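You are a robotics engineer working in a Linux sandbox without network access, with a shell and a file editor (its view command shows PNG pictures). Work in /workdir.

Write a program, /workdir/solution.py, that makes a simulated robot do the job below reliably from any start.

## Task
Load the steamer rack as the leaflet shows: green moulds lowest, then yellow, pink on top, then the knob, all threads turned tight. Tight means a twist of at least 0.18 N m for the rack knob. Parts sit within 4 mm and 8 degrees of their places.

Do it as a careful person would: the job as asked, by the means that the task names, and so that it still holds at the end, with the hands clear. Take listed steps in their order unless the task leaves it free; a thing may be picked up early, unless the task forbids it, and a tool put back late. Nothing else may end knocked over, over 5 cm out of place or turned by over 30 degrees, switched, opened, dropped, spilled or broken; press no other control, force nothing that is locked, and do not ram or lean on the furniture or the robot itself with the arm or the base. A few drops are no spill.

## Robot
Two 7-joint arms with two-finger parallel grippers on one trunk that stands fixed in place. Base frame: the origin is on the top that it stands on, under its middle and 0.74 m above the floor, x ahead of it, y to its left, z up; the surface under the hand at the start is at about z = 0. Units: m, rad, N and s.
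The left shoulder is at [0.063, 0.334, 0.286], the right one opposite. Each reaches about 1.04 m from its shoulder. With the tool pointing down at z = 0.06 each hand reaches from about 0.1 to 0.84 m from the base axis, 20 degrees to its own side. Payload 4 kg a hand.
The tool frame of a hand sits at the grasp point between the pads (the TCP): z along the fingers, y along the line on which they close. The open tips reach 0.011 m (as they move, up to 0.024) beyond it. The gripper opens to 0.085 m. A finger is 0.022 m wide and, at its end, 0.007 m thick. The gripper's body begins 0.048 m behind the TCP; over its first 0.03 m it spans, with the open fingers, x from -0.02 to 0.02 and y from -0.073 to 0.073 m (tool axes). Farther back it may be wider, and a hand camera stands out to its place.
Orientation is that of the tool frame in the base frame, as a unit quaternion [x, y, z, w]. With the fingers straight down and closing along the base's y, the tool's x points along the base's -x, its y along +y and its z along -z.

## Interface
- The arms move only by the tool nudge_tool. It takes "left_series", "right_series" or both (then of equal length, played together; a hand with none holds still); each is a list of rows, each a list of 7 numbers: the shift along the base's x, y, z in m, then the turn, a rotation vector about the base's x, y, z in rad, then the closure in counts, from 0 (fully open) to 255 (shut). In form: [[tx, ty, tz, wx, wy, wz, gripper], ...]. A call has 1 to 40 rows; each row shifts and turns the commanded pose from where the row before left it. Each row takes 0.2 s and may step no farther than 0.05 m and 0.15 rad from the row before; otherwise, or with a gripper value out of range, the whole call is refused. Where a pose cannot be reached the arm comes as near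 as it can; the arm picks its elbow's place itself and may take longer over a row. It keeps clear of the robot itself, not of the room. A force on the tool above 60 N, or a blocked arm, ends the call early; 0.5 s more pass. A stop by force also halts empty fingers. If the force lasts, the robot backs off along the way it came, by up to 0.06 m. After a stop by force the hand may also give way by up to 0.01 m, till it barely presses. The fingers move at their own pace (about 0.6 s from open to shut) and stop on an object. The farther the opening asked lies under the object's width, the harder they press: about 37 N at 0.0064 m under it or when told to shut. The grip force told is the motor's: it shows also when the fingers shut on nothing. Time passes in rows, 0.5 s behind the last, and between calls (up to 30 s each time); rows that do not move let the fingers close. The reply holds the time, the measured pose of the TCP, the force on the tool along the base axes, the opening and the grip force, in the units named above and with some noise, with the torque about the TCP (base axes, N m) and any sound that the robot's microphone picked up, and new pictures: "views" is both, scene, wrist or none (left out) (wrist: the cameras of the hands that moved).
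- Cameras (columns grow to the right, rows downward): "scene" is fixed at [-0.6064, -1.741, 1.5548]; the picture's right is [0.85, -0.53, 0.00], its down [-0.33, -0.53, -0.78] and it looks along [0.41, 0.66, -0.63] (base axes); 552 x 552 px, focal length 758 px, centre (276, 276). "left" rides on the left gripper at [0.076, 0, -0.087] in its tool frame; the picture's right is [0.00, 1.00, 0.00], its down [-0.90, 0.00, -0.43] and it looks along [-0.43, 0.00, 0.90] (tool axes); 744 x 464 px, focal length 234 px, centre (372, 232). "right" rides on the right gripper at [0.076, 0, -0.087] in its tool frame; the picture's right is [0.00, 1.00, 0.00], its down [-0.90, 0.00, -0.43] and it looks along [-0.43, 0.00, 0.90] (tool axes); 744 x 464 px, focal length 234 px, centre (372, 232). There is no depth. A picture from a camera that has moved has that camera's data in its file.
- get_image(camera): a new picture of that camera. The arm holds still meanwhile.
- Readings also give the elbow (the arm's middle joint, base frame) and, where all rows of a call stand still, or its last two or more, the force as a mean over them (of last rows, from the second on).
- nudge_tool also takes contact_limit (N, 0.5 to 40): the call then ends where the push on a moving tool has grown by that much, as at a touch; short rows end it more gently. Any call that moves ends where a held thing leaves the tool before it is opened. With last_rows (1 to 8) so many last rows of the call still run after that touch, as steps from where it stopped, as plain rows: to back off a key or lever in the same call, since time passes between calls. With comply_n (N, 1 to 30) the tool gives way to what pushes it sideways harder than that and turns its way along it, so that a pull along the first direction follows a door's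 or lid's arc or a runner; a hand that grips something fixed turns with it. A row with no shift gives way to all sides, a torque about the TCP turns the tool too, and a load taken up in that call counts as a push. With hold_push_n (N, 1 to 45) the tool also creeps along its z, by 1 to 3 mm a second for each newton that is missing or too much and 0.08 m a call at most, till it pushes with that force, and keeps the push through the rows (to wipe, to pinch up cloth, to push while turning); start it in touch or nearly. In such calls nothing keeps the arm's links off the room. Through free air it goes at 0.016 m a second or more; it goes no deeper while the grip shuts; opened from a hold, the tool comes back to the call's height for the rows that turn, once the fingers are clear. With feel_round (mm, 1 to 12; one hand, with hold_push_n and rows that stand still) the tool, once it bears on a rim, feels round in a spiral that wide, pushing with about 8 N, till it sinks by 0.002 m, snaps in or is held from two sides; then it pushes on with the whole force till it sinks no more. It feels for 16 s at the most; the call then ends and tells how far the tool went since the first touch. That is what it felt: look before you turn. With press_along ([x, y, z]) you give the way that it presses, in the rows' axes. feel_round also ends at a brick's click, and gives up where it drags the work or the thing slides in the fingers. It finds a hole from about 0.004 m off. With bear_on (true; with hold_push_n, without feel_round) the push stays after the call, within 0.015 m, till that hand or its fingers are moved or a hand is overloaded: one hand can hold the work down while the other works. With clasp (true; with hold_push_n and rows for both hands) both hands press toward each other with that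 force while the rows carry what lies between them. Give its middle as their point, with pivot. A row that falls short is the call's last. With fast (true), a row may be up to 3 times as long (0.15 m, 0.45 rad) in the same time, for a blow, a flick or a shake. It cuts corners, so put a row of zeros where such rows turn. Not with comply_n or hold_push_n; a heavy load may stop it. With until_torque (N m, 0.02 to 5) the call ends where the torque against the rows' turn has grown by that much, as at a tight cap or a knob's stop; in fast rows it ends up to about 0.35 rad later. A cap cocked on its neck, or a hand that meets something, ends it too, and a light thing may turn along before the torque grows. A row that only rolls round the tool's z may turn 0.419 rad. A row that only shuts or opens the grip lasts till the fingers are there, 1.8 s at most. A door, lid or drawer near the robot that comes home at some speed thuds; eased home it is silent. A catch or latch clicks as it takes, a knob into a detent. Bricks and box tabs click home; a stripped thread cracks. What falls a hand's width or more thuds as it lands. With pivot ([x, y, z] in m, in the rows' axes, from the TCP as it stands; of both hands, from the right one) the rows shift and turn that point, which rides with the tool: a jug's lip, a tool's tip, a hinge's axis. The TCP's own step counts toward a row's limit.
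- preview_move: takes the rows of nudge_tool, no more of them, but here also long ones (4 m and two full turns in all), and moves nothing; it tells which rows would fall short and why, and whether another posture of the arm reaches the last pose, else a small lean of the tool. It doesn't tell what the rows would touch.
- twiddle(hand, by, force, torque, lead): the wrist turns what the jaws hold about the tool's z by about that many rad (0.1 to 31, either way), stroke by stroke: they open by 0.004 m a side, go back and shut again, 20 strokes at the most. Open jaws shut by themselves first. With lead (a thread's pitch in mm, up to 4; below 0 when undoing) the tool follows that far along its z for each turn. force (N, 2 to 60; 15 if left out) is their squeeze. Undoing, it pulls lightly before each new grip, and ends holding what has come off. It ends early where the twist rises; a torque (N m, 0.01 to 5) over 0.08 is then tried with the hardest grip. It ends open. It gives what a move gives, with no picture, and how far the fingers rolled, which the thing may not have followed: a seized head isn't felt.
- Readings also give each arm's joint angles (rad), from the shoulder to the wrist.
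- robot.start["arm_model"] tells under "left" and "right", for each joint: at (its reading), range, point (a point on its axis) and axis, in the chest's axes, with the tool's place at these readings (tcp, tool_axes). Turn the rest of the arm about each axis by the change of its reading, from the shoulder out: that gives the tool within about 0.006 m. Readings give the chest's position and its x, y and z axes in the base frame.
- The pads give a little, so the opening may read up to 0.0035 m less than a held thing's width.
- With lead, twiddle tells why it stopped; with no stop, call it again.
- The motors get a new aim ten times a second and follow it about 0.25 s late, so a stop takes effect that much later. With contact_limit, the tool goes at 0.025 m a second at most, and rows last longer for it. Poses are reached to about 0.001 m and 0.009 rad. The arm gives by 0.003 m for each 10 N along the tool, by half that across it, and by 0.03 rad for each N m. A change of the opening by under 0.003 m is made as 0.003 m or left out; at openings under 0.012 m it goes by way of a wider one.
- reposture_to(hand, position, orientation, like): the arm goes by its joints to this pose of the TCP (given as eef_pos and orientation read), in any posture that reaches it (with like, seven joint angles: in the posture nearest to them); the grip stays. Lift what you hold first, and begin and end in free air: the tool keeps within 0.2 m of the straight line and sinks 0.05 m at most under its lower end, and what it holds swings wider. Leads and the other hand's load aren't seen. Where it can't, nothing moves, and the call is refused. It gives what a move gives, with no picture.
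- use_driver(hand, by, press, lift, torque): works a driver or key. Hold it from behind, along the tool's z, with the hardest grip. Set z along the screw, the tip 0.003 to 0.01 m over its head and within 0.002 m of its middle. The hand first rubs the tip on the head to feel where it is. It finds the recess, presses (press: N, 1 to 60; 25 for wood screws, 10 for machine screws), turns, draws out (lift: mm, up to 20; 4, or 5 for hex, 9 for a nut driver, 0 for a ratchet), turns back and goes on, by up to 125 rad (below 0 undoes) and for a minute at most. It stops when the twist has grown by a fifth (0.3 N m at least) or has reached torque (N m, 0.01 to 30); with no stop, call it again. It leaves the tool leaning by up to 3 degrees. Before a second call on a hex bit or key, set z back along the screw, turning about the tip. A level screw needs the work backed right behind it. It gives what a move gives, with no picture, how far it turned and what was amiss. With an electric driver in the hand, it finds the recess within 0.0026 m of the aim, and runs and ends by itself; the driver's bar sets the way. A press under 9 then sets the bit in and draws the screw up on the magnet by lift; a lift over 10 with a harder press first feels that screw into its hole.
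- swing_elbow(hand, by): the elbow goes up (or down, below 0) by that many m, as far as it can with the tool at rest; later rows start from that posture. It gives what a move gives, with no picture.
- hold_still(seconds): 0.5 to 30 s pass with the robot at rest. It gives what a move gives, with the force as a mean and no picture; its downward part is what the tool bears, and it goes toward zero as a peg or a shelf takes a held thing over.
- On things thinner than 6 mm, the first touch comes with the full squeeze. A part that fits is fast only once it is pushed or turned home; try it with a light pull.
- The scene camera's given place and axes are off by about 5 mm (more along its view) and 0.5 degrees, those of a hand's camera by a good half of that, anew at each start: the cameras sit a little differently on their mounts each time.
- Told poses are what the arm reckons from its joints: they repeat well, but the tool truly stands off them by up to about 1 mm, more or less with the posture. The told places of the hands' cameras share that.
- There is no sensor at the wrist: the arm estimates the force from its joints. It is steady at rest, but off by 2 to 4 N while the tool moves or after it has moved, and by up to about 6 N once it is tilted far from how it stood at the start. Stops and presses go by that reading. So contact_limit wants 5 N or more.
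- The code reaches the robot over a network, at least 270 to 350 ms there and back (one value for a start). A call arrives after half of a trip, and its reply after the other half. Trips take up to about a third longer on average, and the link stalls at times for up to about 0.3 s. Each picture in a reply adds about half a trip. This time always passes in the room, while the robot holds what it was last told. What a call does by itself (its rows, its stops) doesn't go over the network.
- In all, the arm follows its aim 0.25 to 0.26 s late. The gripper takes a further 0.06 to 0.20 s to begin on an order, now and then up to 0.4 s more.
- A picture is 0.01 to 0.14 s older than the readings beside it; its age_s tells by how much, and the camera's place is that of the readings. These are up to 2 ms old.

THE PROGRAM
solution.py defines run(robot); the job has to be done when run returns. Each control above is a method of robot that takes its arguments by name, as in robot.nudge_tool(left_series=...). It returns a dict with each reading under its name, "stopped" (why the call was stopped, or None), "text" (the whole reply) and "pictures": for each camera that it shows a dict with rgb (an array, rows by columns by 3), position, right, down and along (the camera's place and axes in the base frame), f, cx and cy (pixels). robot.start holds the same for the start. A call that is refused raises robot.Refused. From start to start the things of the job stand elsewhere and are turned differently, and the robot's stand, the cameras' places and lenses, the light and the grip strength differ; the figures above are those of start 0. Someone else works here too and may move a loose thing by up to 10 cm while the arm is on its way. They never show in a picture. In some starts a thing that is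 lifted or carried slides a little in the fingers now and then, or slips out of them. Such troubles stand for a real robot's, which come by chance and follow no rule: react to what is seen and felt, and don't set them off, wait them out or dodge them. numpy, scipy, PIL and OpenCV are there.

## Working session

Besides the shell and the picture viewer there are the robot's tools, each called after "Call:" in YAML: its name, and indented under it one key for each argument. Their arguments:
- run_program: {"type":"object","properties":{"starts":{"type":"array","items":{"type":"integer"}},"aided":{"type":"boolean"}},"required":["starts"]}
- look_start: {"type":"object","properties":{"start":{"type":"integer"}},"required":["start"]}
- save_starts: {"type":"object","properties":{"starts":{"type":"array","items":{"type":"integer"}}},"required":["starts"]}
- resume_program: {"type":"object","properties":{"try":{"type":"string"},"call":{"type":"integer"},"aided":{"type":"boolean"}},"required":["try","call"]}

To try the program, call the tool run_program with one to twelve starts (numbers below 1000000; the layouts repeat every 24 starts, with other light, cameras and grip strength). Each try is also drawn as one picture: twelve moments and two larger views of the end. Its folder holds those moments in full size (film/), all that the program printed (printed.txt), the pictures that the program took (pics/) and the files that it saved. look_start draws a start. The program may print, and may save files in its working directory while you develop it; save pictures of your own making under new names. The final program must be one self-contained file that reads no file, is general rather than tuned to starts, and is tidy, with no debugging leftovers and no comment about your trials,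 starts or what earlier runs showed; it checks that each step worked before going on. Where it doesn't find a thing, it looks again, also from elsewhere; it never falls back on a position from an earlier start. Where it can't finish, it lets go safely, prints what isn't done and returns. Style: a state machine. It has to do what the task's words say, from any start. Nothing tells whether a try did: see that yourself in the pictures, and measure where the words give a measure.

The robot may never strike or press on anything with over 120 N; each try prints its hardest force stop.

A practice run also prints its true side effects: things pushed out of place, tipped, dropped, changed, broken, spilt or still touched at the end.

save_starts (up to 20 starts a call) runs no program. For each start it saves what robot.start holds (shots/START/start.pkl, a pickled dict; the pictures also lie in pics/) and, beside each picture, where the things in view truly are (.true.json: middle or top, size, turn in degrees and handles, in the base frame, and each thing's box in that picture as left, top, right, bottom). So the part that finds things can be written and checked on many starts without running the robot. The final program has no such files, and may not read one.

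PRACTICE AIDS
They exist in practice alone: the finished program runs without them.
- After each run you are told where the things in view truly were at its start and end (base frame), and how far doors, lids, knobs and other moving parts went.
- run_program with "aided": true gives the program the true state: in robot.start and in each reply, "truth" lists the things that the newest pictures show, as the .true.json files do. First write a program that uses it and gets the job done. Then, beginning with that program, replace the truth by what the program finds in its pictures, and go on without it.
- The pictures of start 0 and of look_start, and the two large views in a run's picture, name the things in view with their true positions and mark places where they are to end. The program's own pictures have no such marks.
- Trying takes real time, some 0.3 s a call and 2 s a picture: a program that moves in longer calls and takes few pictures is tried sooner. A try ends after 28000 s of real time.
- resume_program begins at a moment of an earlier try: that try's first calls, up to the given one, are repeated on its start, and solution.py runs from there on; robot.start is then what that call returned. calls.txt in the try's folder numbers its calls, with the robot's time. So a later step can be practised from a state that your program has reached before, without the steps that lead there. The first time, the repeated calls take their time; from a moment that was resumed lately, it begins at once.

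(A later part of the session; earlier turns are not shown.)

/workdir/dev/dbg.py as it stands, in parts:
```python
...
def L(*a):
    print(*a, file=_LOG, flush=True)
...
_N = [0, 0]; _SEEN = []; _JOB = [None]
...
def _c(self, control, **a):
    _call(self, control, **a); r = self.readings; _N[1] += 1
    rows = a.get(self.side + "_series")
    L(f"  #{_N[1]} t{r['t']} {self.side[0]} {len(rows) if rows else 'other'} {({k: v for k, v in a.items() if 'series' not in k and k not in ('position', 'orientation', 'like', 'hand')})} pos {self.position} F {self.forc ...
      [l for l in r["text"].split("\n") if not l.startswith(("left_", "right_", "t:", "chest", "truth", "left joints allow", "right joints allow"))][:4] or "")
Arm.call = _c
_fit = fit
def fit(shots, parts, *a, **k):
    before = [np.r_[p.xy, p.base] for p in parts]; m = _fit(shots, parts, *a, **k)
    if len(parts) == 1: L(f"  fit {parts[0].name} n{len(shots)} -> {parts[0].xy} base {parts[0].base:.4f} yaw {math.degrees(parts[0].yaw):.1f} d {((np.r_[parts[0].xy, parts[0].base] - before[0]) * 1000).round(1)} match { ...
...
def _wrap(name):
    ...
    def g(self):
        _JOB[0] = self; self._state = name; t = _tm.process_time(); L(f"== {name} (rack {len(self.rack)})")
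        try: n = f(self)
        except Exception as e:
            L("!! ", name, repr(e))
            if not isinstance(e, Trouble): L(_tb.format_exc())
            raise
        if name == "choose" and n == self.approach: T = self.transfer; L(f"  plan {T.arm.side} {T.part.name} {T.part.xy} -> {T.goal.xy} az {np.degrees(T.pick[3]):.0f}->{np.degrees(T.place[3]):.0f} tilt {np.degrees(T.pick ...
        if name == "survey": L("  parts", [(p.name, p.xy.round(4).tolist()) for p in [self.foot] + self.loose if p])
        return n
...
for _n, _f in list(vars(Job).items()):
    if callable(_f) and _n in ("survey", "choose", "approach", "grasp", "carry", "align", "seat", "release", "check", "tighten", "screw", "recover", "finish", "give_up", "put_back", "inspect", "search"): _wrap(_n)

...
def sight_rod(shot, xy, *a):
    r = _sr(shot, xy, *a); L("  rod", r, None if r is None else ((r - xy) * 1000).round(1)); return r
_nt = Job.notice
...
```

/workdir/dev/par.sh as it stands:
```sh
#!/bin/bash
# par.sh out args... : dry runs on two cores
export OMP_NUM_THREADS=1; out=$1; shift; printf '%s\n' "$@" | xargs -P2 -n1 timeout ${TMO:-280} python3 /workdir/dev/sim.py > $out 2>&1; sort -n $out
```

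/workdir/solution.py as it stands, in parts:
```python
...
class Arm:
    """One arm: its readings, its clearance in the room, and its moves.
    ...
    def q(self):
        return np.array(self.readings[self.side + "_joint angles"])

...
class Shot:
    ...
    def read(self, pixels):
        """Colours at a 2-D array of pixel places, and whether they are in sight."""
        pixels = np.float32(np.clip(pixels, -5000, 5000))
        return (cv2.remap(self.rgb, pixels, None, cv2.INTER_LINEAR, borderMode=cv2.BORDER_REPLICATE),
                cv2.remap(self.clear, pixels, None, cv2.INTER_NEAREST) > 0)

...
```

```bash
cd /workdir; cat src/g_job.py
```

```text
# -------------------------------------------------------------------------------------- the job

STEPS = (["plate"] + ["green mould"] * 3 + ["spacer", "plate"] + ["yellow mould"] * 3
         + ["spacer", "plate"] + ["pink mould"] * 3 + ["knob"])
SURVEY_VIEWS = (("right", (0.33, -0.04, 0.36), 0), ("right", (0.3, -0.16, 0.36), -90), ("right", (0.3, -0.45, 0.36), 180),
                ("left", (0.38, 0.22, 0.33), 0), ("left", (0.32, -0.05, 0.36), 90), ("left", (0.33, 0.25, 0.36), 180))
MORE_VIEWS = (("right", (0.1, -0.6, 0.36), 90), ("right", (-0.12, -0.17, 0.36), -60), ("right", (-0.18, -0.4, 0.36), 0),
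              ("left", (0.2, 0.2, 0.36), -90), ("left", (0.45, 0.3, 0.33), -90), ("right", (0.42, -0.2, 0.36), 90))
ANYWHERE = [(0.3, 0, 1.0, 0, ROD_TOP + 0.005)]      # a post for a rod that has not been seen yet
STRAYING = 0.14                                      # how far a part is taken to get by itself
TOUCH = 8                                            # N; ends a move that meets something
SQUEEZE = {"mould": 0.004, "plate": 0.012, "spacer": 0.012, "knob": 0.012}     # opening asked under the width
PITCH = 0.0015                                       # of the knob's thread
TIGHT = 0.45                                         # N m; the 0.18 asked for, with room for the reading's error
MOST_SETBACKS = 8                                    # for any one step
MOST_RELAYS = 3


def best_sighted(sightings, wanted):
    """The wanted parts, as far as they were sighted, each where it was seen most and best."""
    groups = []
    for score, part in sorted(sightings, key=lambda entry: -entry[0]):
        group = next((g for g in groups if g[1].name == part.name and length(g[1].xy - part.xy) < 0.02), None)
        if group:
            group[0] += score - 0.4
        else:
            groups.append([score - 0.4, part])
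    parts = []
    for weight, part in sorted(groups, key=lambda group: -group[0]):
        if (weight > 0.22 and sum(other.name == part.name for other in parts) < wanted.count(part.name)
                and not any(overlap(part, other) for other in parts)):
            parts.append(part)
    return parts


def overlap(part, other):
    return length(part.xy - other.xy) < 0.8 * (RADIUS[part.kind] + RADIUS[other.kind])


def same(part, other):
    return part.name == other.name and length(part.xy - other.xy) < 0.01


class Job:
    """The state machine: each state does its work and gives the next state, or None at the end."""

    def __init__(self, robot):
        self.robot, self.room, readings = robot, Room(), dict(robot.start)
        self.arms = {side: Arm(robot, side, readings, self.room) for side in ("left", "right")}
        self.arms["left"].other, self.arms["right"].other = self.arms["right"], self.arms["left"]
        self.foot = None
        self.loose, self.rack = [], []               # parts on the table, and those on the rack
        self.vacant = []                             # parts as they stood before they were taken
        self.rack_in_doubt = False
        self.way = self.transfer = None
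        self.hold = None                             # the held part's underside, in the tool frame
        self.knob_on = False                         # the knob is on its thread and must not be pulled
        self.views_taken, self.setbacks, self.relays = Counter(), Counter(), Counter()

    def run(self):
        state = self.survey
        while state:
            try:
                state = state()
            except Trouble as trouble:
                print(f"{state.__name__}: {trouble}")
                self.setbacks[len(self.rack)] += 1
                state = self.recover if self.setbacks[len(self.rack)] <= MOST_SETBACKS else self.give_up

    # -- what is known of the table

    def posts(self, without=None):
        if self.foot is None:
            return ANYWHERE
        return posts_of([part for part in (self.foot, *self.rack, *self.loose) if part is not without])

    def missing(self):
        return list(Counter(STEPS[len(self.rack):]) - Counter(part.name for part in self.loose))

    @property
    def top_plate(self):
        return next((part for part in self.rack[::-1] if part.kind == "plate"), None)

    def look_from(self, side, eye, azimuth):
        """A picture from about there, or else from as far as the arm has come."""
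        arm = self.arms[side]
        self.views_taken[side, eye, azimuth] += 1
        try:
            arm.other.park(self.posts())
            arm.stand_over(np.array(eye), math.radians(azimuth), self.posts())
        except Trouble as trouble:
            print(f"looking round: {trouble}")
        return arm.shot()

    def notice(self, shot):
        """Takes note of parts that a picture shows in a new place; tells whether there are any."""
        for part in self.rack:
            shot.hide(covering_balls(part))
        known = self.loose + ([] if self.rack else [self.foot])
        found = detect(shot, 0.5)
        unseen = [part for part in known if not any(same(part, seen) for _, seen in found)]
        changed = False
        for score, seen in found:
            if (score < 0.6 or any(overlap(part, seen) and (part not in unseen or same(part, seen)) for part in known)
                    or fit([shot], [seen])[0] < 0.5):
                continue
            former = [part for part in unseen if part.name == seen.name and length(part.xy - seen.xy) < STRAYING]
            seen.views = [shot]
            if seen.name in self.missing():
                self.loose.append(seen)
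            elif former:
                part = min(former, key=lambda part: length(part.xy - shot.eye[:2]))
                part.xy, part.yaw, part.views = seen.xy, seen.yaw, seen.views
                unseen.remove(part)
            else:
                continue
            changed = True
        return changed

    def sight_rack(self, shot, within):
        """Measures the uppermost plate, which turns freely, or the bare foot; tells whether it was seen."""
        disc = self.top_plate or self.foot
        seen = sight_disc(shot, disc, within)
        self.rack_in_doubt = seen is None
        if seen:
            stack = [self.foot, *self.rack]
            tier, spin = stack.index(disc), turn(2, seen.yaw - disc.yaw)[:2, :2]
            for part in stack[tier + 1:]:
                part.xy = seen.xy + spin @ (part.xy - disc.xy)
            if length(seen.xy - self.foot.xy) > 0.003:
                for part in stack[:tier]:
                    part.xy = part.xy + seen.xy - disc.xy
            disc.xy, disc.yaw = seen.xy, seen.yaw
        return not self.rack_in_doubt

    # -- states: finding the parts

    def survey(self):
        """Looks over the whole table, and finds from that how the cameras truly sit on the hands."""
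        first = Shot(self.arms["left"], self.robot.start["pictures"]["left"])
        self.room.fit_round([part for _, part in detect(first, 0.5) if part.kind == "plate"])
        sightings, overview = [], []
        for count, view in enumerate(SURVEY_VIEWS + MORE_VIEWS, 1):
            overview.append(self.look_from(*view))
            sightings += detect(overview[-1], 0.5)
            parts = best_sighted(sightings, STEPS + ["foot"])
            self.room.fit_round(parts)
            if count >= len(SURVEY_VIEWS) and len(parts) > len(STEPS):
                break
        if not {"foot", "plate", "mould"} <= {part.kind for part in parts}:
            raise Trouble("the rack's foot and the trays were not all found")
        for side in ("right", "left"):
            views = [shot for shot in overview if shot.arm.side == side]
            marks = [part for part in parts if part.kind in ("plate", "foot") or (part.kind, side) == ("mould", "right")]
            fit(views, marks, (8, 5, 3, 2), mount=True)
            for part in parts:
                part.views = part.views + views
                if part.kind in ("spacer", "knob"):
                    fit(views, [part], (6, 3, 2))
        self.foot = next(part for part in parts if part.kind == "foot")
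        self.loose = [part for part in parts if part is not self.foot]
        return self.search

    def search(self):
        """Looks again, view by view, till the rack and all that it still needs have been seen."""
        near = self.transfer.arm.position[:2] if self.transfer else self.foot.xy
        views = sorted(SURVEY_VIEWS + MORE_VIEWS, key=lambda view: 0.15 * self.views_taken[view] + length(view[1][:2] - near))
        if self.transfer:
            views.insert(0, None)                    # from where the hand is
        while self.rack_in_doubt or self.missing():
            if not views:
                print("not found:", ", ".join(self.missing()) or "the rack")
                return self.give_up
            view = views.pop(0)
            shot = self.look_from(*view) if view else self.transfer.arm.shot()
            if self.rack_in_doubt:
                self.sight_rack(shot, STRAYING)
            self.notice(shot)
        return self.choose

    # -- states: planning

    def goals(self):
        """The places on the rack that the next part may go to."""
        name, xy, plate = STEPS[len(self.rack)], self.foot.xy, self.top_plate
        if name == "plate" and plate:
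            return [Part(name, xy, plate.base + TIER, plate.yaw)]
        if name == "plate":
            return [Part(name, xy, COLLAR_TOP, handiest_yaw(self.arms["right"], self.foot, self.posts()))]
        if name in ("spacer", "knob"):
            return [Part(name, xy, plate.top)]
        return [seated_mould(plate, hole, name.split()[0]) for hole in holes(plate)
                if not any(part.name == name and length(part.xy - hole) < 0.02 for part in self.rack)]

    def direct(self, arms, parts, goals, patience):
        """A way to a transfer to one of the goals, for the first of these arms and parts that has one."""
        ways = (arm.way_to(islice(transfer_aims(arm, part, goals, self.posts(part), patience), 8), self.posts())
                for arm in arms for part in parts)
        return next(filter(None, ways), None)

    def stops(self, part):
        """The part as it would stand in places left by others, or close by on the bare table."""
        vacated = [replace(part, xy=spot.xy, base=spot.base, views=[]) for spot in self.vacant
                   if RADIUS[spot.kind] >= RADIUS[part.kind]]
        close_by = [replace(part, xy=xy, base=0.0, views=[]) for xy in part.xy + 0.08 * heading(np.arange(12) * TAU / 12)
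                    if 0.03 < xy[0] < self.room.shelf_front - 0.125 - RADIUS[part.kind]]
        for stops in (vacated, close_by):
            free = [stop for stop in stops if all(length(stop.xy - other.xy) > RADIUS[stop.kind] + RADIUS[other.kind] + 0.005
                                                  for other in (self.foot, *self.loose))]
            yield from sorted(free, key=lambda stop: length(stop.xy - (0.33, -0.2 if part.kind == "mould" else 0.1)))[:4]

    def relay(self, arms, parts, goals):
        """A way to a transfer to a stop, from which the part can then be taken to a goal."""
        self.relays[len(self.rack)] += 1
        for part in parts if self.relays[len(self.rack)] <= MOST_RELAYS else ():
            for stop in self.stops(part):
                onward = (aim for arm in arms for aim in transfer_aims(arm, stop, goals, self.posts(part), 15))
                way = any(onward) and self.direct(arms, [part], [stop], 25)
                if way:
                    return way
        return None

    def choose(self):
        """Picks the next part, the arm for it and its way."""
        if len(self.rack) == len(STEPS):
            return self.finish
        name = STEPS[len(self.rack)]
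        arms = [self.arms[side] for side in (("right", "left") if "mould" in name else ("left", "right"))]
        first = arms[0].kin.shoulder[:2] if "mould" in name else self.foot.xy
        parts = sorted((part for part in self.loose if part.name == name), key=lambda part: length(part.xy - first))
        arms[1].park(self.posts())
        goals = self.goals()
        self.way = self.direct(arms[:1], parts, goals, 20)
        if self.way is None:
            arms[0].park(self.posts())
            self.way = (self.direct(arms[1:], parts, goals, 20) or self.relay(arms, parts, goals)
                        or self.direct(arms, parts, goals, 100))
        if self.way is None:
            print(f"No way was found to bring a {name} to the rack.")
            return self.give_up
        self.transfer = self.way.aim.purpose
        return self.approach

    # -- states: one transfer

    def approach(self):
        """Brings the camera over the part and measures it."""
        move = self.transfer
        arm, part = move.arm, move.part
        arm.set_opening(WIDTH[part.kind] + PLAY)
        arm.go(self.way.legs, self.posts(), ahead=move.legs())
        shot = arm.shot()
        if self.notice(shot):
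            return self.choose
        seen = replace(part)
        if fit([shot], [seen], (9, 5, 3, 2), height=True)[0] < 0.4 or not same(part, seen):
            self.loose.remove(part)
            arm.shunned.append(move.pick)
            raise Trouble(f"the {part.name} is not where it was")
        fit([shot] + [view for view in part.views if view.arm is arm], [seen], (3, 2), height=True)
        seen.base = np.clip(seen.base, 0, TRAY_FLOOR)
        fit([shot], [seen], (3, 2))
        part.xy, part.base, part.yaw = seen.xy, seen.base, seen.yaw
        move.pick = grip_pose(part, *move.pick[3:])
        return self.grasp

    def grasp(self):
        move = self.transfer
        arm, part = move.arm, move.part
        self.loose.remove(part)
        arm.move(raised(move.pick, arm.pose[2] - move.pick[2]), raised(move.pick, 0.025))
        if arm.glide(move.pick, contact_limit=TOUCH):
            arm.shunned.append(move.pick)
            raise Trouble(f"the fingers met something on their way down to the {part.name}")
        arm.set_opening(WIDTH[part.kind] - SQUEEZE[part.kind])
        self.hold = (np.r_[part.xy, part.base] - arm.position) @ arm.axes
        self.vacant.append(part)
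        self.check_grip()
        return self.carry

    def check_grip(self):
        arm, part = self.transfer.arm, self.transfer.part
        if not arm.holds(WIDTH[part.kind]):
            raise Trouble(f"the {part.name} is not in the fingers")

    def held(self):
        """The part in the fingers, as it stands now."""
        move = self.transfer
        place = move.arm.position + move.arm.axes @ self.hold
        return replace(move.part, xy=place[:2], base=place[2], yaw=move.part.yaw + wrap(move.arm.pose[3] - move.pick[3]))

    def pose_for(self, base):
        """The pose that brings the held part to this height over its goal."""
        move, held = self.transfer, self.held()
        return move.arm.pose + np.r_[move.goal.xy - held.xy, base - held.base, 0, 0]

    def carry(self):
        move = self.transfer
        move.arm.move(raised(move.pick, 0.01), step=0.006)
        move.arm.move(move.carry[0])
        move.arm.go(legs_of(move.carry), self.posts(), ahead=[move.placing()])
        self.check_grip()
        return self.align

    def align(self):
        """Measures the part in the fingers, and its goal, with the same camera."""
        move = self.transfer
        arm, goal = move.arm, move.goal
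        if move.screwed:
            arm.move(sighting_pose(goal.xy, arm.pose))
        shot, held = arm.shot(), self.held()
        match = fit([shot], [held], (9, 5, 3, 2), height=held.kind in ("plate", "knob"))[0]
        if match > 0.3 and (held.kind != "knob" or length(held.xy - self.held().xy) > 0.0015):
            self.hold = (np.r_[held.xy, held.base] - arm.position) @ arm.axes
        if move.threaded:
            rod, plainness = sight_rod(shot, self.foot.xy)
            shot.hide_part(held)
            rim = fit([shot], [replace(self.top_plate or self.foot, xy=rod)], (3, 2), circles=RIMS)[0]
            self.rack_in_doubt = plainness + rim < 0.95
            goal.xy = self.foot.xy = rod
        elif goal.racked:
            shot.hide_part(held)
            self.sight_rack(shot, 0.006)
            goal.xy = min(holes(self.top_plate), key=lambda hole: length(hole - goal.xy))
        if self.rack_in_doubt:
            arm.shunned.append(move.place)
            raise Trouble("the rack is not where it was")
        arm.move(self.pose_for(self.held().base))
        return self.seat

    def seat(self):
        """Lowers the part by feel, over the rod or into its hole."""
        move = self.transfer
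        arm, goal = move.arm, move.goal
        stopped = move.threaded and arm.glide(self.pose_for(ROD_TOP + 0.006), contact_limit=TOUCH)
        stopped = stopped or arm.glide(self.pose_for(goal.base - 0.001), contact_limit=TOUCH)
        self.check_grip()
        if self.held().base > (ROD_TOP - 0.002 if move.screwed else goal.base + 0.009):
            arm.shunned.append(move.place)
            self.rack_in_doubt = True
            raise Trouble(f"the {goal.name} did not go down to its place: {stopped}")
        move.place, self.knob_on = arm.pose, move.screwed
        return self.screw if move.screwed else self.release

    def release(self):
        move = self.transfer
        move.arm.set_opening(WIDTH[move.part.kind] + PLAY)
        self.hold, self.knob_on = None, False
        (self.rack if move.goal.racked else self.loose).append(move.goal)
        move.arm.move(way_out(move.goal, move.arm.pose))
        return self.check if move.goal.racked else self.choose

    def shows_in_place(self, shot, part):
        if not self.sight_rack(shot, 0.006):
            return False
        if part.kind == "mould":
            return colour_name(shot.colours(part.xy, part.top, (0.005, 0.011, 0.017))) == part.colour
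        return part.kind != "knob" or fit([shot], [replace(part)], (5, 3, 2))[0] > 0.4

    def check(self):
        """Looks whether the part stays in its place on the rack; if in doubt, also from other sides."""
        arm, goal = self.transfer.arm, self.transfer.goal
        for by in (0, 1.0, -2.0):
            if by:
                arm.stand_over(np.r_[goal.xy, 0.35], arm.pose[3] + by, self.posts())
            if self.shows_in_place(arm.shot(), goal):
                return self.choose
        self.rack.remove(goal)
        raise Trouble(f"the {goal.name} is not seen in its place")

    # -- states: the knob

    def roll_to(self, by):
        """Rolls the open hand round the knob, to this angle from where it set the knob on."""
        arm = self.transfer.arm
        arm.set_opening(WIDTH["knob"] + PLAY)
        start = arm.pose
        end = turned(start, np.mod(self.transfer.place[3] - start[3] + 1.5, TAU) - 1.5 + by)
        arm.go([resample([start, end], 0.035, 0.2)], self.posts(), ahead=[resample([end, turned(end, -STROKE - by)], 0.035, 0.2)])

    def screw(self):
        """Runs the knob down the thread till it meets resistance."""
        arm, goal = self.transfer.arm, self.transfer.goal
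        while not arm.twiddle(4 * STROKE, 1000 * PITCH):
            if self.held().base < goal.base - 0.006:
                print("The knob turns without getting tight.")
                return self.unscrew
            self.roll_to(0)
        return self.tighten

    def tighten(self):
        """Turns the knob tight, pressing on it so that the rack's foot does not spin along."""
        arm, goal = self.transfer.arm, self.transfer.goal
        self.roll_to(-1.0)
        arm.set_opening(0)
        self.check_grip()
        stopped = arm.glide(turned(arm.pose, -0.4), swing=0.018, hold_push_n=14, until_torque=TIGHT)
        if "torque" not in (stopped or ""):
            raise Trouble("the knob is not tight yet")
        if self.held().base > goal.base + 0.004:
            print("The knob jams before it is down.")
            return self.unscrew
        return self.release

    def unscrew(self):
        """Takes a knob that has not run true off its thread again."""
        arm = self.transfer.arm
        for _ in range(5):
            self.roll_to(-STROKE)
            arm.twiddle(-4 * STROKE, -1000 * PITCH)
            if arm.holds(WIDTH["knob"]):
                self.knob_on = False
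                raise Trouble("the knob has to be set on afresh")
        return self.give_up

    def finish(self):
        print("The rack is loaded and its knob is tight.")
        self.retire()

    def retire(self):
        for arm in self.arms.values():
            try:
                arm.park(self.posts())
            except Trouble as trouble:
                print(f"parking: {trouble}")

    # -- states: after a setback

    def recover(self):
        """Sets down what is still held where it came from, and gets the hand clear."""
        if self.knob_on:
            self.roll_to(0)
            return self.screw
        if self.holding():
            self.put_back()
        self.let_go()
        return self.search if self.foot else self.survey

    def holding(self):
        return self.hold is not None and self.transfer.arm.holds(WIDTH[self.transfer.part.kind])

    def put_back(self):
        move = self.transfer
        arm, part = move.arm, move.part
        way = move.carry[length(move.carry[:, :2] - arm.pose[:2]).argmin()::-1].copy()
        way[:, 3] += arm.pose[3] - way[0, 3] - wrap(arm.pose[3] - way[0, 3])
        arm.go(legs_of([arm.pose, raised(arm.pose, max(way[0, 2] - arm.pose[2], 0)), *way]), self.posts())
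        move.goal = part
        arm.move(self.pose_for(self.held().base))
        arm.glide(self.pose_for(part.base - 0.001), contact_limit=TOUCH)
        self.loose.append(part)

    def let_go(self):
        if self.transfer:
            self.transfer.arm.set_opening(WIDTH[self.transfer.part.kind] + PLAY)
            self.hold = None
            self.transfer.arm.rise(self.posts())

    def give_up(self):
        """Lowers what is held till it rests on something, lets go, and gets the hands clear."""
        print("Not done:", ", ".join(STEPS[len(self.rack):]))
        try:
            if self.holding() and not self.knob_on:
                arm = self.transfer.arm
                arm.glide(raised(arm.pose, -self.held().base), contact_limit=TOUCH)
            self.let_go()
        except Trouble as trouble:
            print(f"letting go: {trouble}")
        self.retire()


def run(robot):
    Job(robot).run()
```

```bash
cd /workdir; python3 - <<'E'
s=open('dev/dbg.py').read()
s=s.replace("F {self.force}","F {r[self.side + '_contact_force']}")
s=s.replace("""[:4] or "")
Arm.call""","""[:4] or "")
    _QS.append((_N[1], self.side, self.q))
    return r["stopped"]
_QS = []
Arm.call""")
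s=s.replace("ease {T.merit:.2f}","cost {self.way.cost:.2f} legs {len(self.way.legs)}")
s=s.replace('''"put_back", "inspect", "search")''','''"put_back", "unscrew", "search")''')
s=s.replace('''L("  rod", r, None if r is None else ((r - xy) * 1000).round(1))''','''L("  rod", r[0], round(r[1], 2), ((r[0] - xy) * 1000).round(1))''')
s=s.replace("grip {r[self.side + '_finger_force']} stop","grip {r[self.side + '_finger_force']} q {self.q.round(2)} stop")
s+='''
_sd = sight_disc
def sight_disc(shot, disc, within):
    r = _sd(shot, disc, within); L("  disc", disc.kind, None if r is None else (((r.xy - disc.xy) * 1000).round(1), round(math.degrees(r.yaw - disc.yaw), 1))); return r
_print = print
def print(*a, **k):
    _print(*a, **k)
    if "file" not in k: _print("PRINT", *a, file=_LOG, flush=True)
'''
open('dev/dbg.py','w').write(s)
E
cat src/*.py dev/dbg.py > solution.py; python3 -c "
import ast;ast.parse(open('/workdir/solution.py').read())"; cat dev/layouts.py; ls runs | tail -8; cat /tmp/d8.py | head -50
```

```text
exec(open('/workdir/dev/off.py').read())
EXTRA={2:[('green',.18,-.162)],17:[('green',.19,-.16)],18:[('yellow',.16,-.30)],20:[('green',.23,-.162),('yellow',.10,-.23)],23:[('pink',.15,-.30)]}
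def layout(n):
    parts=[]
    for f in glob.glob(f'/workdir/shots/{n}/pics/*.true.json'):
        j=json.load(open(f)); parts+=truth_parts(j if isinstance(j,list) else next(v for v in j.values() if isinstance(v,list)))
    parts=merge(parts)+[Part('mould',np.array([x,y]),0.004,0,c) for c,x,y in EXTRA.get(n,[])]
    return parts
def offline_park(arms,readings,posts):
    for side,arm in arms.items():
        arm.travel=lambda q,posts,side=side: readings.update({side+'_joint angles':q.tolist()})
        readings[side+'_eef_pos']=[9,9,9]; arm.park(posts)
014_start1
014_start2
014_start4
014_start7
015_start20
016_start20
017_start20
018_start20
exec(open('/workdir/dev/why.py').read())
def state(n,ql,qr):
    sim=Sim(n); job=Job(sim); parts=layout(n); job.room.fit_round(parts); job.foot=[p for p in parts if p.kind=='foot'][0]; job.loose=[p for p in parts if p.kind!='foot']
    for k,q in(('left',ql),('right',qr)):
        a=job.arms[k]; q=np.array(q); _,_,p,R=a.kin.forward(q); a.aim=p,R; pose=a.pose; R=tool_axes(pose)
        for _ in range(5): q=a.kin.step(q,p,R)[0]
        sim.q[k]=q; sim.aim[k]=a.aim=p,R; sim.op[k]=.05; a.readings.update(sim.reply(k))
    return job
J=[state(1,[.8,.9,-.5,1.,-.3,1.5,2.],[.5,-.4,1.6,2.1,.4,1.,2.5]),state(2,[.7,1.,-.6,1.2,0,1.3,2.],[-2.4,.8,-1.8,2.1,.8,1.4,.4])]
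_rng=np.random.default_rng
def trial(tag):
    out=[]
    for job in J:
        a=job.arms['left']; got=[]; a.go=lambda legs,posts: got.append(len(legs))
        for seed in range(4):
            np.random.default_rng=lambda s,seed=seed:_rng(seed); t=time.process_time()
            try: a.park(job.posts()); out.append(f'{got[-1]}({time.process_time()-t:.0f})')
            except Trouble: out.append(f'-({time.process_time()-t:.0f})')
    print(tag,' '.join(out),flush=True)
src=open('/workdir/src/c_arm.py').read()
import re
def variant(tag,*subs):
    s=src
    for a,b in subs:
        assert a in s,a; s=s.replace(a,b)
    exec(s,globals())
    for job in J:
        for a in job.arms.values(): a.__class__=Arm
    trial(tag)
W='(1.5, 2, 1, 2.5, 0.4, 0.6, 0.5)'
W2='(1.5,4,.7,2.5,.2,.3,.2)'; SP=('draw.uniform(-1, 1, starts.shape)','draw.uniform(-1, 1, starts.shape)*draw.integers(2,size=starts.shape)')
V={'a':[('base',),('w',(W,W2)),('wsparse',(W,W2),SP)],
   'b':[('wz',(W,W2),('-0.7, CRUISE','-0.7, 0.15')),('w n4',(W,W2),('- 2 * apart','- 4 * apart')),('w 30',(W,W2),('[:60]','[:25]'))]}
for v in V[sys.argv[1]]: variant(*v)
```

```bash
cd /workdir; mkdir -p /tmp/snap1; cat dev/off.py | head -20; (VIEWS=1 TMO=900 nohup dev/par.sh /tmp/a.txt 3 4 5 6 8 9 10 11 12 13 14 15 16 17 18 19 20 21 22 23 > /tmp/a.out 2>&1 &) ; sleep 1; echo started
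```

```text
"""offline helpers: load the sources, make arms from saved readings"""
import glob, pickle, sys, os, json, time
for f in sorted(glob.glob('/workdir/src/*.py')): exec(compile(open(f).read(), f, 'exec'))
np.set_printoptions(precision=3, suppress=True, linewidth=220)
class FakeRobot:
    class Refused(Exception): pass
    def __init__(s, n): s.start = pickle.load(open(f'/workdir/shots/{n%24}/start.pkl', 'rb'))
def make_arms(n):
    robot = FakeRobot(n); room = Room(); readings = dict(robot.start)
    arms = {s: Arm(robot, s, readings, room) for s in ("left", "right")}
    arms["left"].other, arms["right"].other = arms["right"], arms["left"]
    return arms, readings, room
KINDS = {'foot':'foot','plate':'plate','mould':'mould','spacer':'spacer','knob':'knob'}
def truth_parts(truth):
    out = []
    for t in truth:
        k = t['name'].split()[-1]
        if k in KINDS:
            c = t['centre']; col = t['name'].split()[0] if k == 'mould' else ''
            out.append(Part(k, np.array(c[:2]), round(c[2] - HEIGHT[k] / 2, 4), math.radians(t['yaw'] + 90), col))
started
```

Call:
run_program:
  starts: [0,2,7,12]
  aided: true

```text
start 0: the program ran to its end; ended at 1112 s after 352 calls; force stops 0; side effects: none; picture: runs/019_start0/film.png
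truly, at the start (base frame, m): steamer rack foot middle [0.248, -0.143, 0.081], turned -149.0 degrees; steamer plate middle [0.258, 0.217, 0.014], turned -90.0 degrees; green cake mould middle [0.308, -0.39, 0.021], turned -90.0 degrees; green cake mould middle [0.23, -0.312, 0.021], turned -90.0 degrees; green cake mould middle [0.386, -0.468, 0.021], turned -90.0 degrees; rack spacer middle [0.371, 0.358, 0.013], turned -156.0 degrees; steamer plate middle [0.258, 0.053, 0.014], turned -90.0 degrees; yellow cake mould middle [0.091, -0.436, 0.017], turned -104.0 degrees; yellow cake mould middle [0.308, -0.312, 0.021], turned -90.0 degrees; yellow cake mould middle [0.386, -0.39, 0.021], turned -90.0 degrees; rack spacer middle [0.434, 0.363, 0.013], turned 168.0 degrees; steamer plate middle [0.399, 0.135, 0.014], turned -90.0 degrees; pink cake mould middle [0.214, -0.451, 0.021], turned 169.0 degrees; pink cake mould middle [0.308, -0.468, 0.021], turned -90.0 degrees; pink cake mould middle [0.386, -0.312, 0.021], turned -90.0 degrees; rack knob middle [0.397, -0.123, 0.02], turned 35.0 degrees
truly, at the end (base frame, m): steamer rack foot middle [0.248, -0.143, 0.081], turned -160.0 degrees; steamer plate middle [0.248, -0.143, 0.136], turned -91.0 degrees; green cake mould middle [0.224, -0.182, 0.036], turned -40.0 degrees; steamer plate middle [0.248, -0.142, 0.044], turned -91.0 degrees; yellow cake mould middle [0.225, -0.183, 0.082], turned 34.0 degrees; steamer plate middle [0.247, -0.143, 0.09], turned -89.0 degrees; pink cake mould middle [0.293, -0.144, 0.128], turned -125.0 degrees; pink cake mould middle [0.225, -0.104, 0.128], turned -25.0 degrees; pink cake mould middle [0.225, -0.182, 0.128], turned -11.0 degrees; rack knob middle [0.248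, -0.143, 0.166], turned 89.0 degrees; red tea towel middle [0.297, -0.625, 0.018], its own corners [[0.353, -0.567, 0.001], [0.391, -0.611, 0.001], [0.2, -0.711, 0.001], [0.23, -0.509, 0.01]], 24% lying open; rack tray middle [0.328, 0.135, 0.007], turned -90.0 degrees; mould tray middle [0.308, -0.39, 0.007], turned -90.0 degrees
align: the rack is not where it was
grasp: the yellow mould is not in the fingers
The rack is loaded and its knob is tight.

start 2: the program ran to its end; ended at 1194 s after 470 calls; force stops 0; side effects: none; picture: runs/019_start2/film.png
truly, at the start (base frame, m): steamer rack foot middle [0.239, -0.014, 0.081], turned 89.0 degrees; steamer plate middle [0.208, 0.367, 0.014], turned -90.0 degrees; green cake mould middle [0.241, -0.235, 0.021], turned 6.0 degrees; green cake mould middle [0.336, -0.318, 0.021], turned -90.0 degrees; rack spacer middle [0.23, 0.492, 0.013], turned -102.0 degrees; steamer plate middle [0.208, 0.203, 0.014], turned -90.0 degrees; yellow cake mould middle [0.18, -0.318, 0.021], turned -90.0 degrees; yellow cake mould middle [0.258, -0.162, 0.021], turned -90.0 degrees; yellow cake mould middle [0.336, -0.24, 0.021], turned -90.0 degrees; rack spacer middle [0.354, 0.506, 0.013], turned 25.0 degrees; steamer plate middle [0.349, 0.285, 0.014], turned -90.0 degrees; pink cake mould middle [-0.003, -0.23, 0.017], turned -125.0 degrees; pink cake mould middle [0.258, -0.318, 0.021], turned -90.0 degrees; pink cake mould middle [0.336, -0.162, 0.021], turned -90.0 degrees; rack knob middle [0.373, 0.134, 0.024], turned 131.0 degrees; steamer leaflet middle [0.497, -0.348, 0.133], turned -89.0 degrees
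truly, at the end (base frame, m): steamer rack foot middle [0.239, -0.015, 0.081], turned 88.0 degrees; steamer plate middle [0.239, -0.015, 0.136], turned -64.0 degrees; steamer plate middle [0.239, -0.015, 0.044], turned -63.0 degrees; yellow cake mould middle [0.237, -0.061, 0.082], turned -73.0 degrees; steamer plate middle [0.239, -0.016, 0.09], turned -63.0 degrees; pink cake mould middle [0.237, -0.061, 0.128], turned 147.0 degrees; pink cake mould middle [0.282, 0.005, 0.128], turned -43.0 degrees; pink cake mould middle [0.2, 0.01, 0.128], turned -66.0 degrees; rack knob middle [0.239, -0.015, 0.174], turned 160.0 degrees; red tea towel middle [0.247, -0.475, 0.018], its own corners [[0.303, -0.417, 0.001], [0.341, -0.461, 0.001], [0.15, -0.561, 0.001], [0.179, -0.359, 0.01]], 24% lying open; mould tray middle [0.258, -0.24, 0.007], turned -90.0 degrees; rack tray middle [0.278, 0.285, 0.007], turned -90.0 degrees; steamer leaflet middle [0.497, -0.348, 0.133], turned -89.0 degrees
grasp: the spacer is not in the fingers
align: the rack is not where it was
approach: the left hand did not arrive: it fell short
approach: the left hand did not arrive: it fell short
approach: the left arm has no room to go on
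tighten: the left arm has no room to go on
recover: the left arm has no room to go on
recover: the left arm has no room to go on
recover: the left arm has no room to go on
recover: the left arm has no room to go on
recover: the left arm has no room to go on
recover: the left arm has no room to go on
recover: the left arm has no room to go on
recover: the left arm has no room to go on
Not done: knob
parking: the left arm finds no way to where it should stand

start 7: the program ran to its end; ended at 871 s after 301 calls; force stops 0; side effects: none; picture: runs/019_start7/film.png
truly, at the start (base frame, m): steamer rack foot middle [0.404, 0.001, 0.081], turned -52.0 degrees; steamer plate middle [0.308, 0.367, 0.014], turned -90.0 degrees; green cake mould middle [0.358, -0.24, 0.021], turned -90.0 degrees; green cake mould middle [0.28, -0.162, 0.021], turned -90.0 degrees; green cake mould middle [0.452, -0.311, 0.021], turned 166.0 degrees; rack spacer middle [0.358, 0.537, 0.013], turned -117.0 degrees; steamer plate middle [0.308, 0.203, 0.014], turned -90.0 degrees; yellow cake mould middle [0.28, -0.318, 0.021], turned -90.0 degrees; yellow cake mould middle [0.358, -0.162, 0.021], turned -90.0 degrees; yellow cake mould middle [0.436, -0.24, 0.021], turned -90.0 degrees; rack spacer middle [0.504, 0.497, 0.013], turned -67.0 degrees; steamer plate middle [0.449, 0.285, 0.014], turned -90.0 degrees; pink cake mould middle [0.272, -0.235, 0.021], turned -7.0 degrees; pink cake mould middle [0.358, -0.318, 0.021], turned -90.0 degrees; pink cake mould middle [0.459, -0.154, 0.021], turned -38.0 degrees; rack knob middle [0.463, 0.165, 0.024], turned -90.0 degrees
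truly, at the end (base frame, m): steamer rack foot middle [0.404, 0.001, 0.081], turned -64.0 degrees; steamer plate middle [0.404, 0.0, 0.136], turned 18.0 degrees; green cake mould middle [0.373, -0.032, 0.036], turned -118.0 degrees; green cake mould middle [0.449, -0.01, 0.036], turned -103.0 degrees; steamer plate middle [0.404, 0.0, 0.044], turned -103.0 degrees; yellow cake mould middle [0.448, -0.01, 0.082], turned -43.0 degrees; yellow cake mould middle [0.373, -0.033, 0.082], turned -57.0 degrees; steamer plate middle [0.404, 0.0, 0.09], turned 137.0 degrees; pink cake mould middle [0.449, -0.009, 0.128], turned -4.0 degrees; pink cake mould middle [0.39, 0.043, 0.128], turned -58.0 degrees; pink cake mould middle [0.374, -0.035, 0.128], turned -36.0 degrees; rack knob middle [0.404, 0.001, 0.166], turned -101.0 degrees; rack tray middle [0.378, 0.285, 0.007], turned -90.0 degrees; red tea towel middle [0.347, -0.475, 0.018], its own corners [[0.403, -0.417, 0.001], [0.441, -0.461, 0.001], [0.25, -0.561, 0.001], [0.279, -0.359, 0.01]], 24% lying open
The rack is loaded and its knob is tight.

start 12: the program ran to its end; ended at 865 s after 302 calls; force stops 0; side effects: none; picture: runs/019_start12/film.png
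truly, at the start (base frame, m): steamer rack foot middle [0.291, 0.006, 0.081], turned -71.0 degrees; steamer plate middle [0.308, 0.367, 0.014], turned -90.0 degrees; green cake mould middle [0.371, -0.237, 0.021], turned -91.0 degrees; green cake mould middle [0.294, -0.158, 0.021], turned -91.0 degrees; green cake mould middle [0.448, -0.316, 0.021], turned -91.0 degrees; rack spacer middle [0.446, 0.415, 0.017], turned -41.0 degrees; steamer plate middle [0.308, 0.203, 0.014], turned -90.0 degrees; yellow cake mould middle [0.089, -0.232, 0.017], turned -86.0 degrees; yellow cake mould middle [0.372, -0.159, 0.021], turned -91.0 degrees; yellow cake mould middle [0.449, -0.238, 0.021], turned -91.0 degrees; rack spacer middle [0.412, 0.49, 0.013], turned -160.0 degrees; steamer plate middle [0.449, 0.285, 0.014], turned -90.0 degrees; pink cake mould middle [0.184, -0.212, 0.017], turned -117.0 degrees; pink cake mould middle [0.37, -0.315, 0.021], turned -91.0 degrees; pink cake mould middle [0.45, -0.16, 0.021], turned -91.0 degrees; rack knob middle [0.463, 0.165, 0.024], turned -90.0 degrees
truly, at the end (base frame, m): steamer rack foot middle [0.291, 0.006, 0.081], turned -86.0 degrees; steamer plate middle [0.291, 0.006, 0.136], turned -97.0 degrees; green cake mould middle [0.26, -0.028, 0.036], turned -121.0 degrees; green cake mould middle [0.335, -0.002, 0.036], turned -105.0 degrees; steamer plate middle [0.29, 0.006, 0.044], turned -102.0 degrees; yellow cake mould middle [0.336, -0.002, 0.082], turned -173.0 degrees; yellow cake mould middle [0.26, -0.029, 0.082], turned -77.0 degrees; steamer plate middle [0.29, 0.006, 0.09], turned 19.0 degrees; pink cake mould middle [0.337, 0.002, 0.128], turned -117.0 degrees; pink cake mould middle [0.272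, 0.049, 0.128], turned -64.0 degrees; pink cake mould middle [0.263, -0.03, 0.128], turned -91.0 degrees; rack knob middle [0.291, 0.006, 0.166], turned 3.0 degrees; rack tray middle [0.378, 0.285, 0.007], turned -90.0 degrees; red tea towel middle [0.347, -0.475, 0.018], its own corners [[0.403, -0.417, 0.001], [0.441, -0.461, 0.001], [0.25, -0.561, 0.001], [0.281, -0.362, 0.01]], 24% lying open
The rack is loaded and its knob is tight.
```

```bash
cd /workdir; sort -n /tmp/a.txt | cut -c1-330
```

```text
No way was found to bring a yellow mould to the rack.
3 cpu32 t440 sw19 38 5 5 5 15 13 survey81s pL0.9 mR0.4 mR0.5 mR1.0 sL1.5 pL0.9 mR0.7 mR0.4 mR0.4 sL0.7 pL1.6 mR0.3 mR0.3 mR0.3 kL1.3
4 cpu38 t144 sw12 27 8 5 21 13 19 survey92s pL3.4(23s) FAIL green mould the left arm finds no way to where it should stand l[ 0.5  1.2 -1.4  0.9 -2.6 -1.8 -1.4] r[-2.4  0.7 -1.8  2.1  0.8  1.3 -0.4]
5 cpu26 t447 sw21 14v30 16 5 10 5 5 survey54s pL0.6 mR0.4 mR0.3 mR0.4 sL1.0 pL0.8 mR0.9 mR0.3 mR0.2 sL1.0 pL1.1 mR0.6 mR0.3 mR0.3 kL0.5
6 cpu107 t400 sw38 9 10 5 5 18 5 survey51s pL2.4(10s) mR0.5(13s) mR0.4 mR1.0 sL~4.6(16s) sL5.8(11s) pL2.2 mR0.4 mR0.3 FAIL yellow mould no way l[ 0.5  0.8  2.   2.2  2.4 -1.4 -0.6] r[-2.3  1.  -2.   2.1  0.9  1.6  1.1]
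8 cpu21 t437 sw23 16 7 5 11 5 5 survey48s pL0.6 mR0.4 mR0.3 mR0.4 sL0.9 pL0.9 mR0.9 mR0.2 mR0.2 sL1.0 pL1.1 mR0.4 mR0.3 mR0.3 kL0.6
9 cpu60 t436 sw19 26 8 5 23 13 13 survey87s pL0.7 mR0.6 mR0.3 mR0.3 sR0.9(41s) pL0.5 mR0.3 mR0.2 mR0.2 sL1.2 pL1.3 mR0.3 mR0.3 mR0.2 kL0.5
10 cpu23 t412 sw20 21 5 5 8 5 13 survey57s pL1.0 mR2.1 mR2.0 mR1.2 sL1.3 pL1.1 mR0.8 mR0.4 mR0.5 sL1.2 pL1.5 mR0.5 mR0.3 mR0.4 kL0.4
11 cpu108 t482 sw27 36 8 5 22 15 10 survey95s pR1.8(67s) mR0.4 mR0.3 mR1.1 sL1.2 pL0.8 mR0.4 mR0.4 mR0.4 sL1.0 pR1.5(20s) mR0.4 mR0.3 mR0.3 kL1.0
12 cpu16 t419 sw14 11 5 5 5 5 5 survey35s pL0.7 mR0.3 mR0.3 mR0.4 sL0.8 pL0.8 mR1.3 mR0.3 mR0.3 sL0.8 pL1.2 mR0.6 mR0.4 mR0.2 kL0.4
13 cpu23 t419 sw17 11 7 5 8 5 5 survey39s pL0.7 mR0.4 mR0.3 mR0.4 sL1.4 pL0.6 mR0.7 mR0.3 mR0.3 sL1.0 pL1.1 mR0.5 mR0.3 mR0.3 kL0.5
14 cpu19 t423 sw24 12 7 5 5 5 5 survey38s pL1.0 mR0.4 mR0.3 mR0.4 sL0.6 pL1.3 mR2.2 mR1.4 mR1.7 sL0.9 pL1.1 mR0.9 mR0.3 mR0.2 kL0.7
15 cpu66 t500 sw29 27 8 5 21 13 10 survey82s pL1.6 mR0.5 mR0.6 mR0.6 sL1.2 pL0.9 mR4.0 mR1.8 mR2.0 sL2.9(14s) pR1.0(21s) mR0.5 mR0.4 mR0.2 kL1.0
16 cpu29 t430 sw15 34 5 5 10 13 9 survey75s pL0.9 mR0.4 mR0.5 mR1.4 sL1.3 pL1.0 mR0.8 mR0.3 mR0.4 sL1.1 pL1.0 mR0.3 mR0.3 mR0.5 kL0.5
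17 cpu151 t579 sw51 38 8 5 13 13 5 survey81s pL2.0(35s) mR4.5 mR0.5 mR0.6 sL2.5 pR1.8(51s) mR0.7 mR0.3 mR0.3 sL1.6 pR1.0(24s) mR1.3 mR0.5 mR0.5 kL0.7
18 cpu21 t398 sw14 9 7 5 5 5 5 survey35s pL0.9 mR0.3 mR0.3 mR0.4 sL0.7 pL0.7 mR1.9 mR0.3 mR0.3 sL3.4 pL2.2 mR0.3 mR0.3 mR0.3 kL0.7
19 cpu18 t400 sw13 9 7 5 5 5 5 survey35s pL1.6 mR0.4 mR0.3 mR0.4 sL0.8 pL0.9 mR0.6 mR0.3 mR0.2 sL0.7 pL1.2 mR0.5 mR0.3 mR0.3 kL0.6
20 cpu50 t558 sw50 26 10 5 30 21 5 survey96s pL1.6 mR0.5 mR0.4 mR0.5 sL4.5 pL3.7 mR1.3 mR0.5 mR0.3 sL3.7 pL1.4 mR0.5 mR0.3 mR0.3 kL1.8
21 cpu114 t506 sw26 33 8 5 22 13 11 survey91s re pL3.7(23s) mR0.5 mR0.4 mR0.8 sL1.2 pL1.4 mR0.6 mR0.5 mR0.4 sL0.9 pR1.1(27s) mR0.4 mR0.3 mR0.4 kL0.5
22 cpu27 t421 sw22 8v30 3 5 8 5 5 survey33s pL1.0 mR0.4 mR0.3 mR0.4 sL1.6 pL1.0 mR0.5 mR0.2 mR0.2 sL0.9 pL1.1 mR1.3 mR0.3 mR0.2 kL0.5
23 cpu28 t430 sw23 8 5 5 5 5 5 survey32s pL0.7 mR1.0 mR0.6 mR0.4 sL1.4 pL0.8 mR0.6 mR0.3 mR0.2 sL3.5 pL2.3 mR0.9 mR0.3 mR0.2 kL0.9
```

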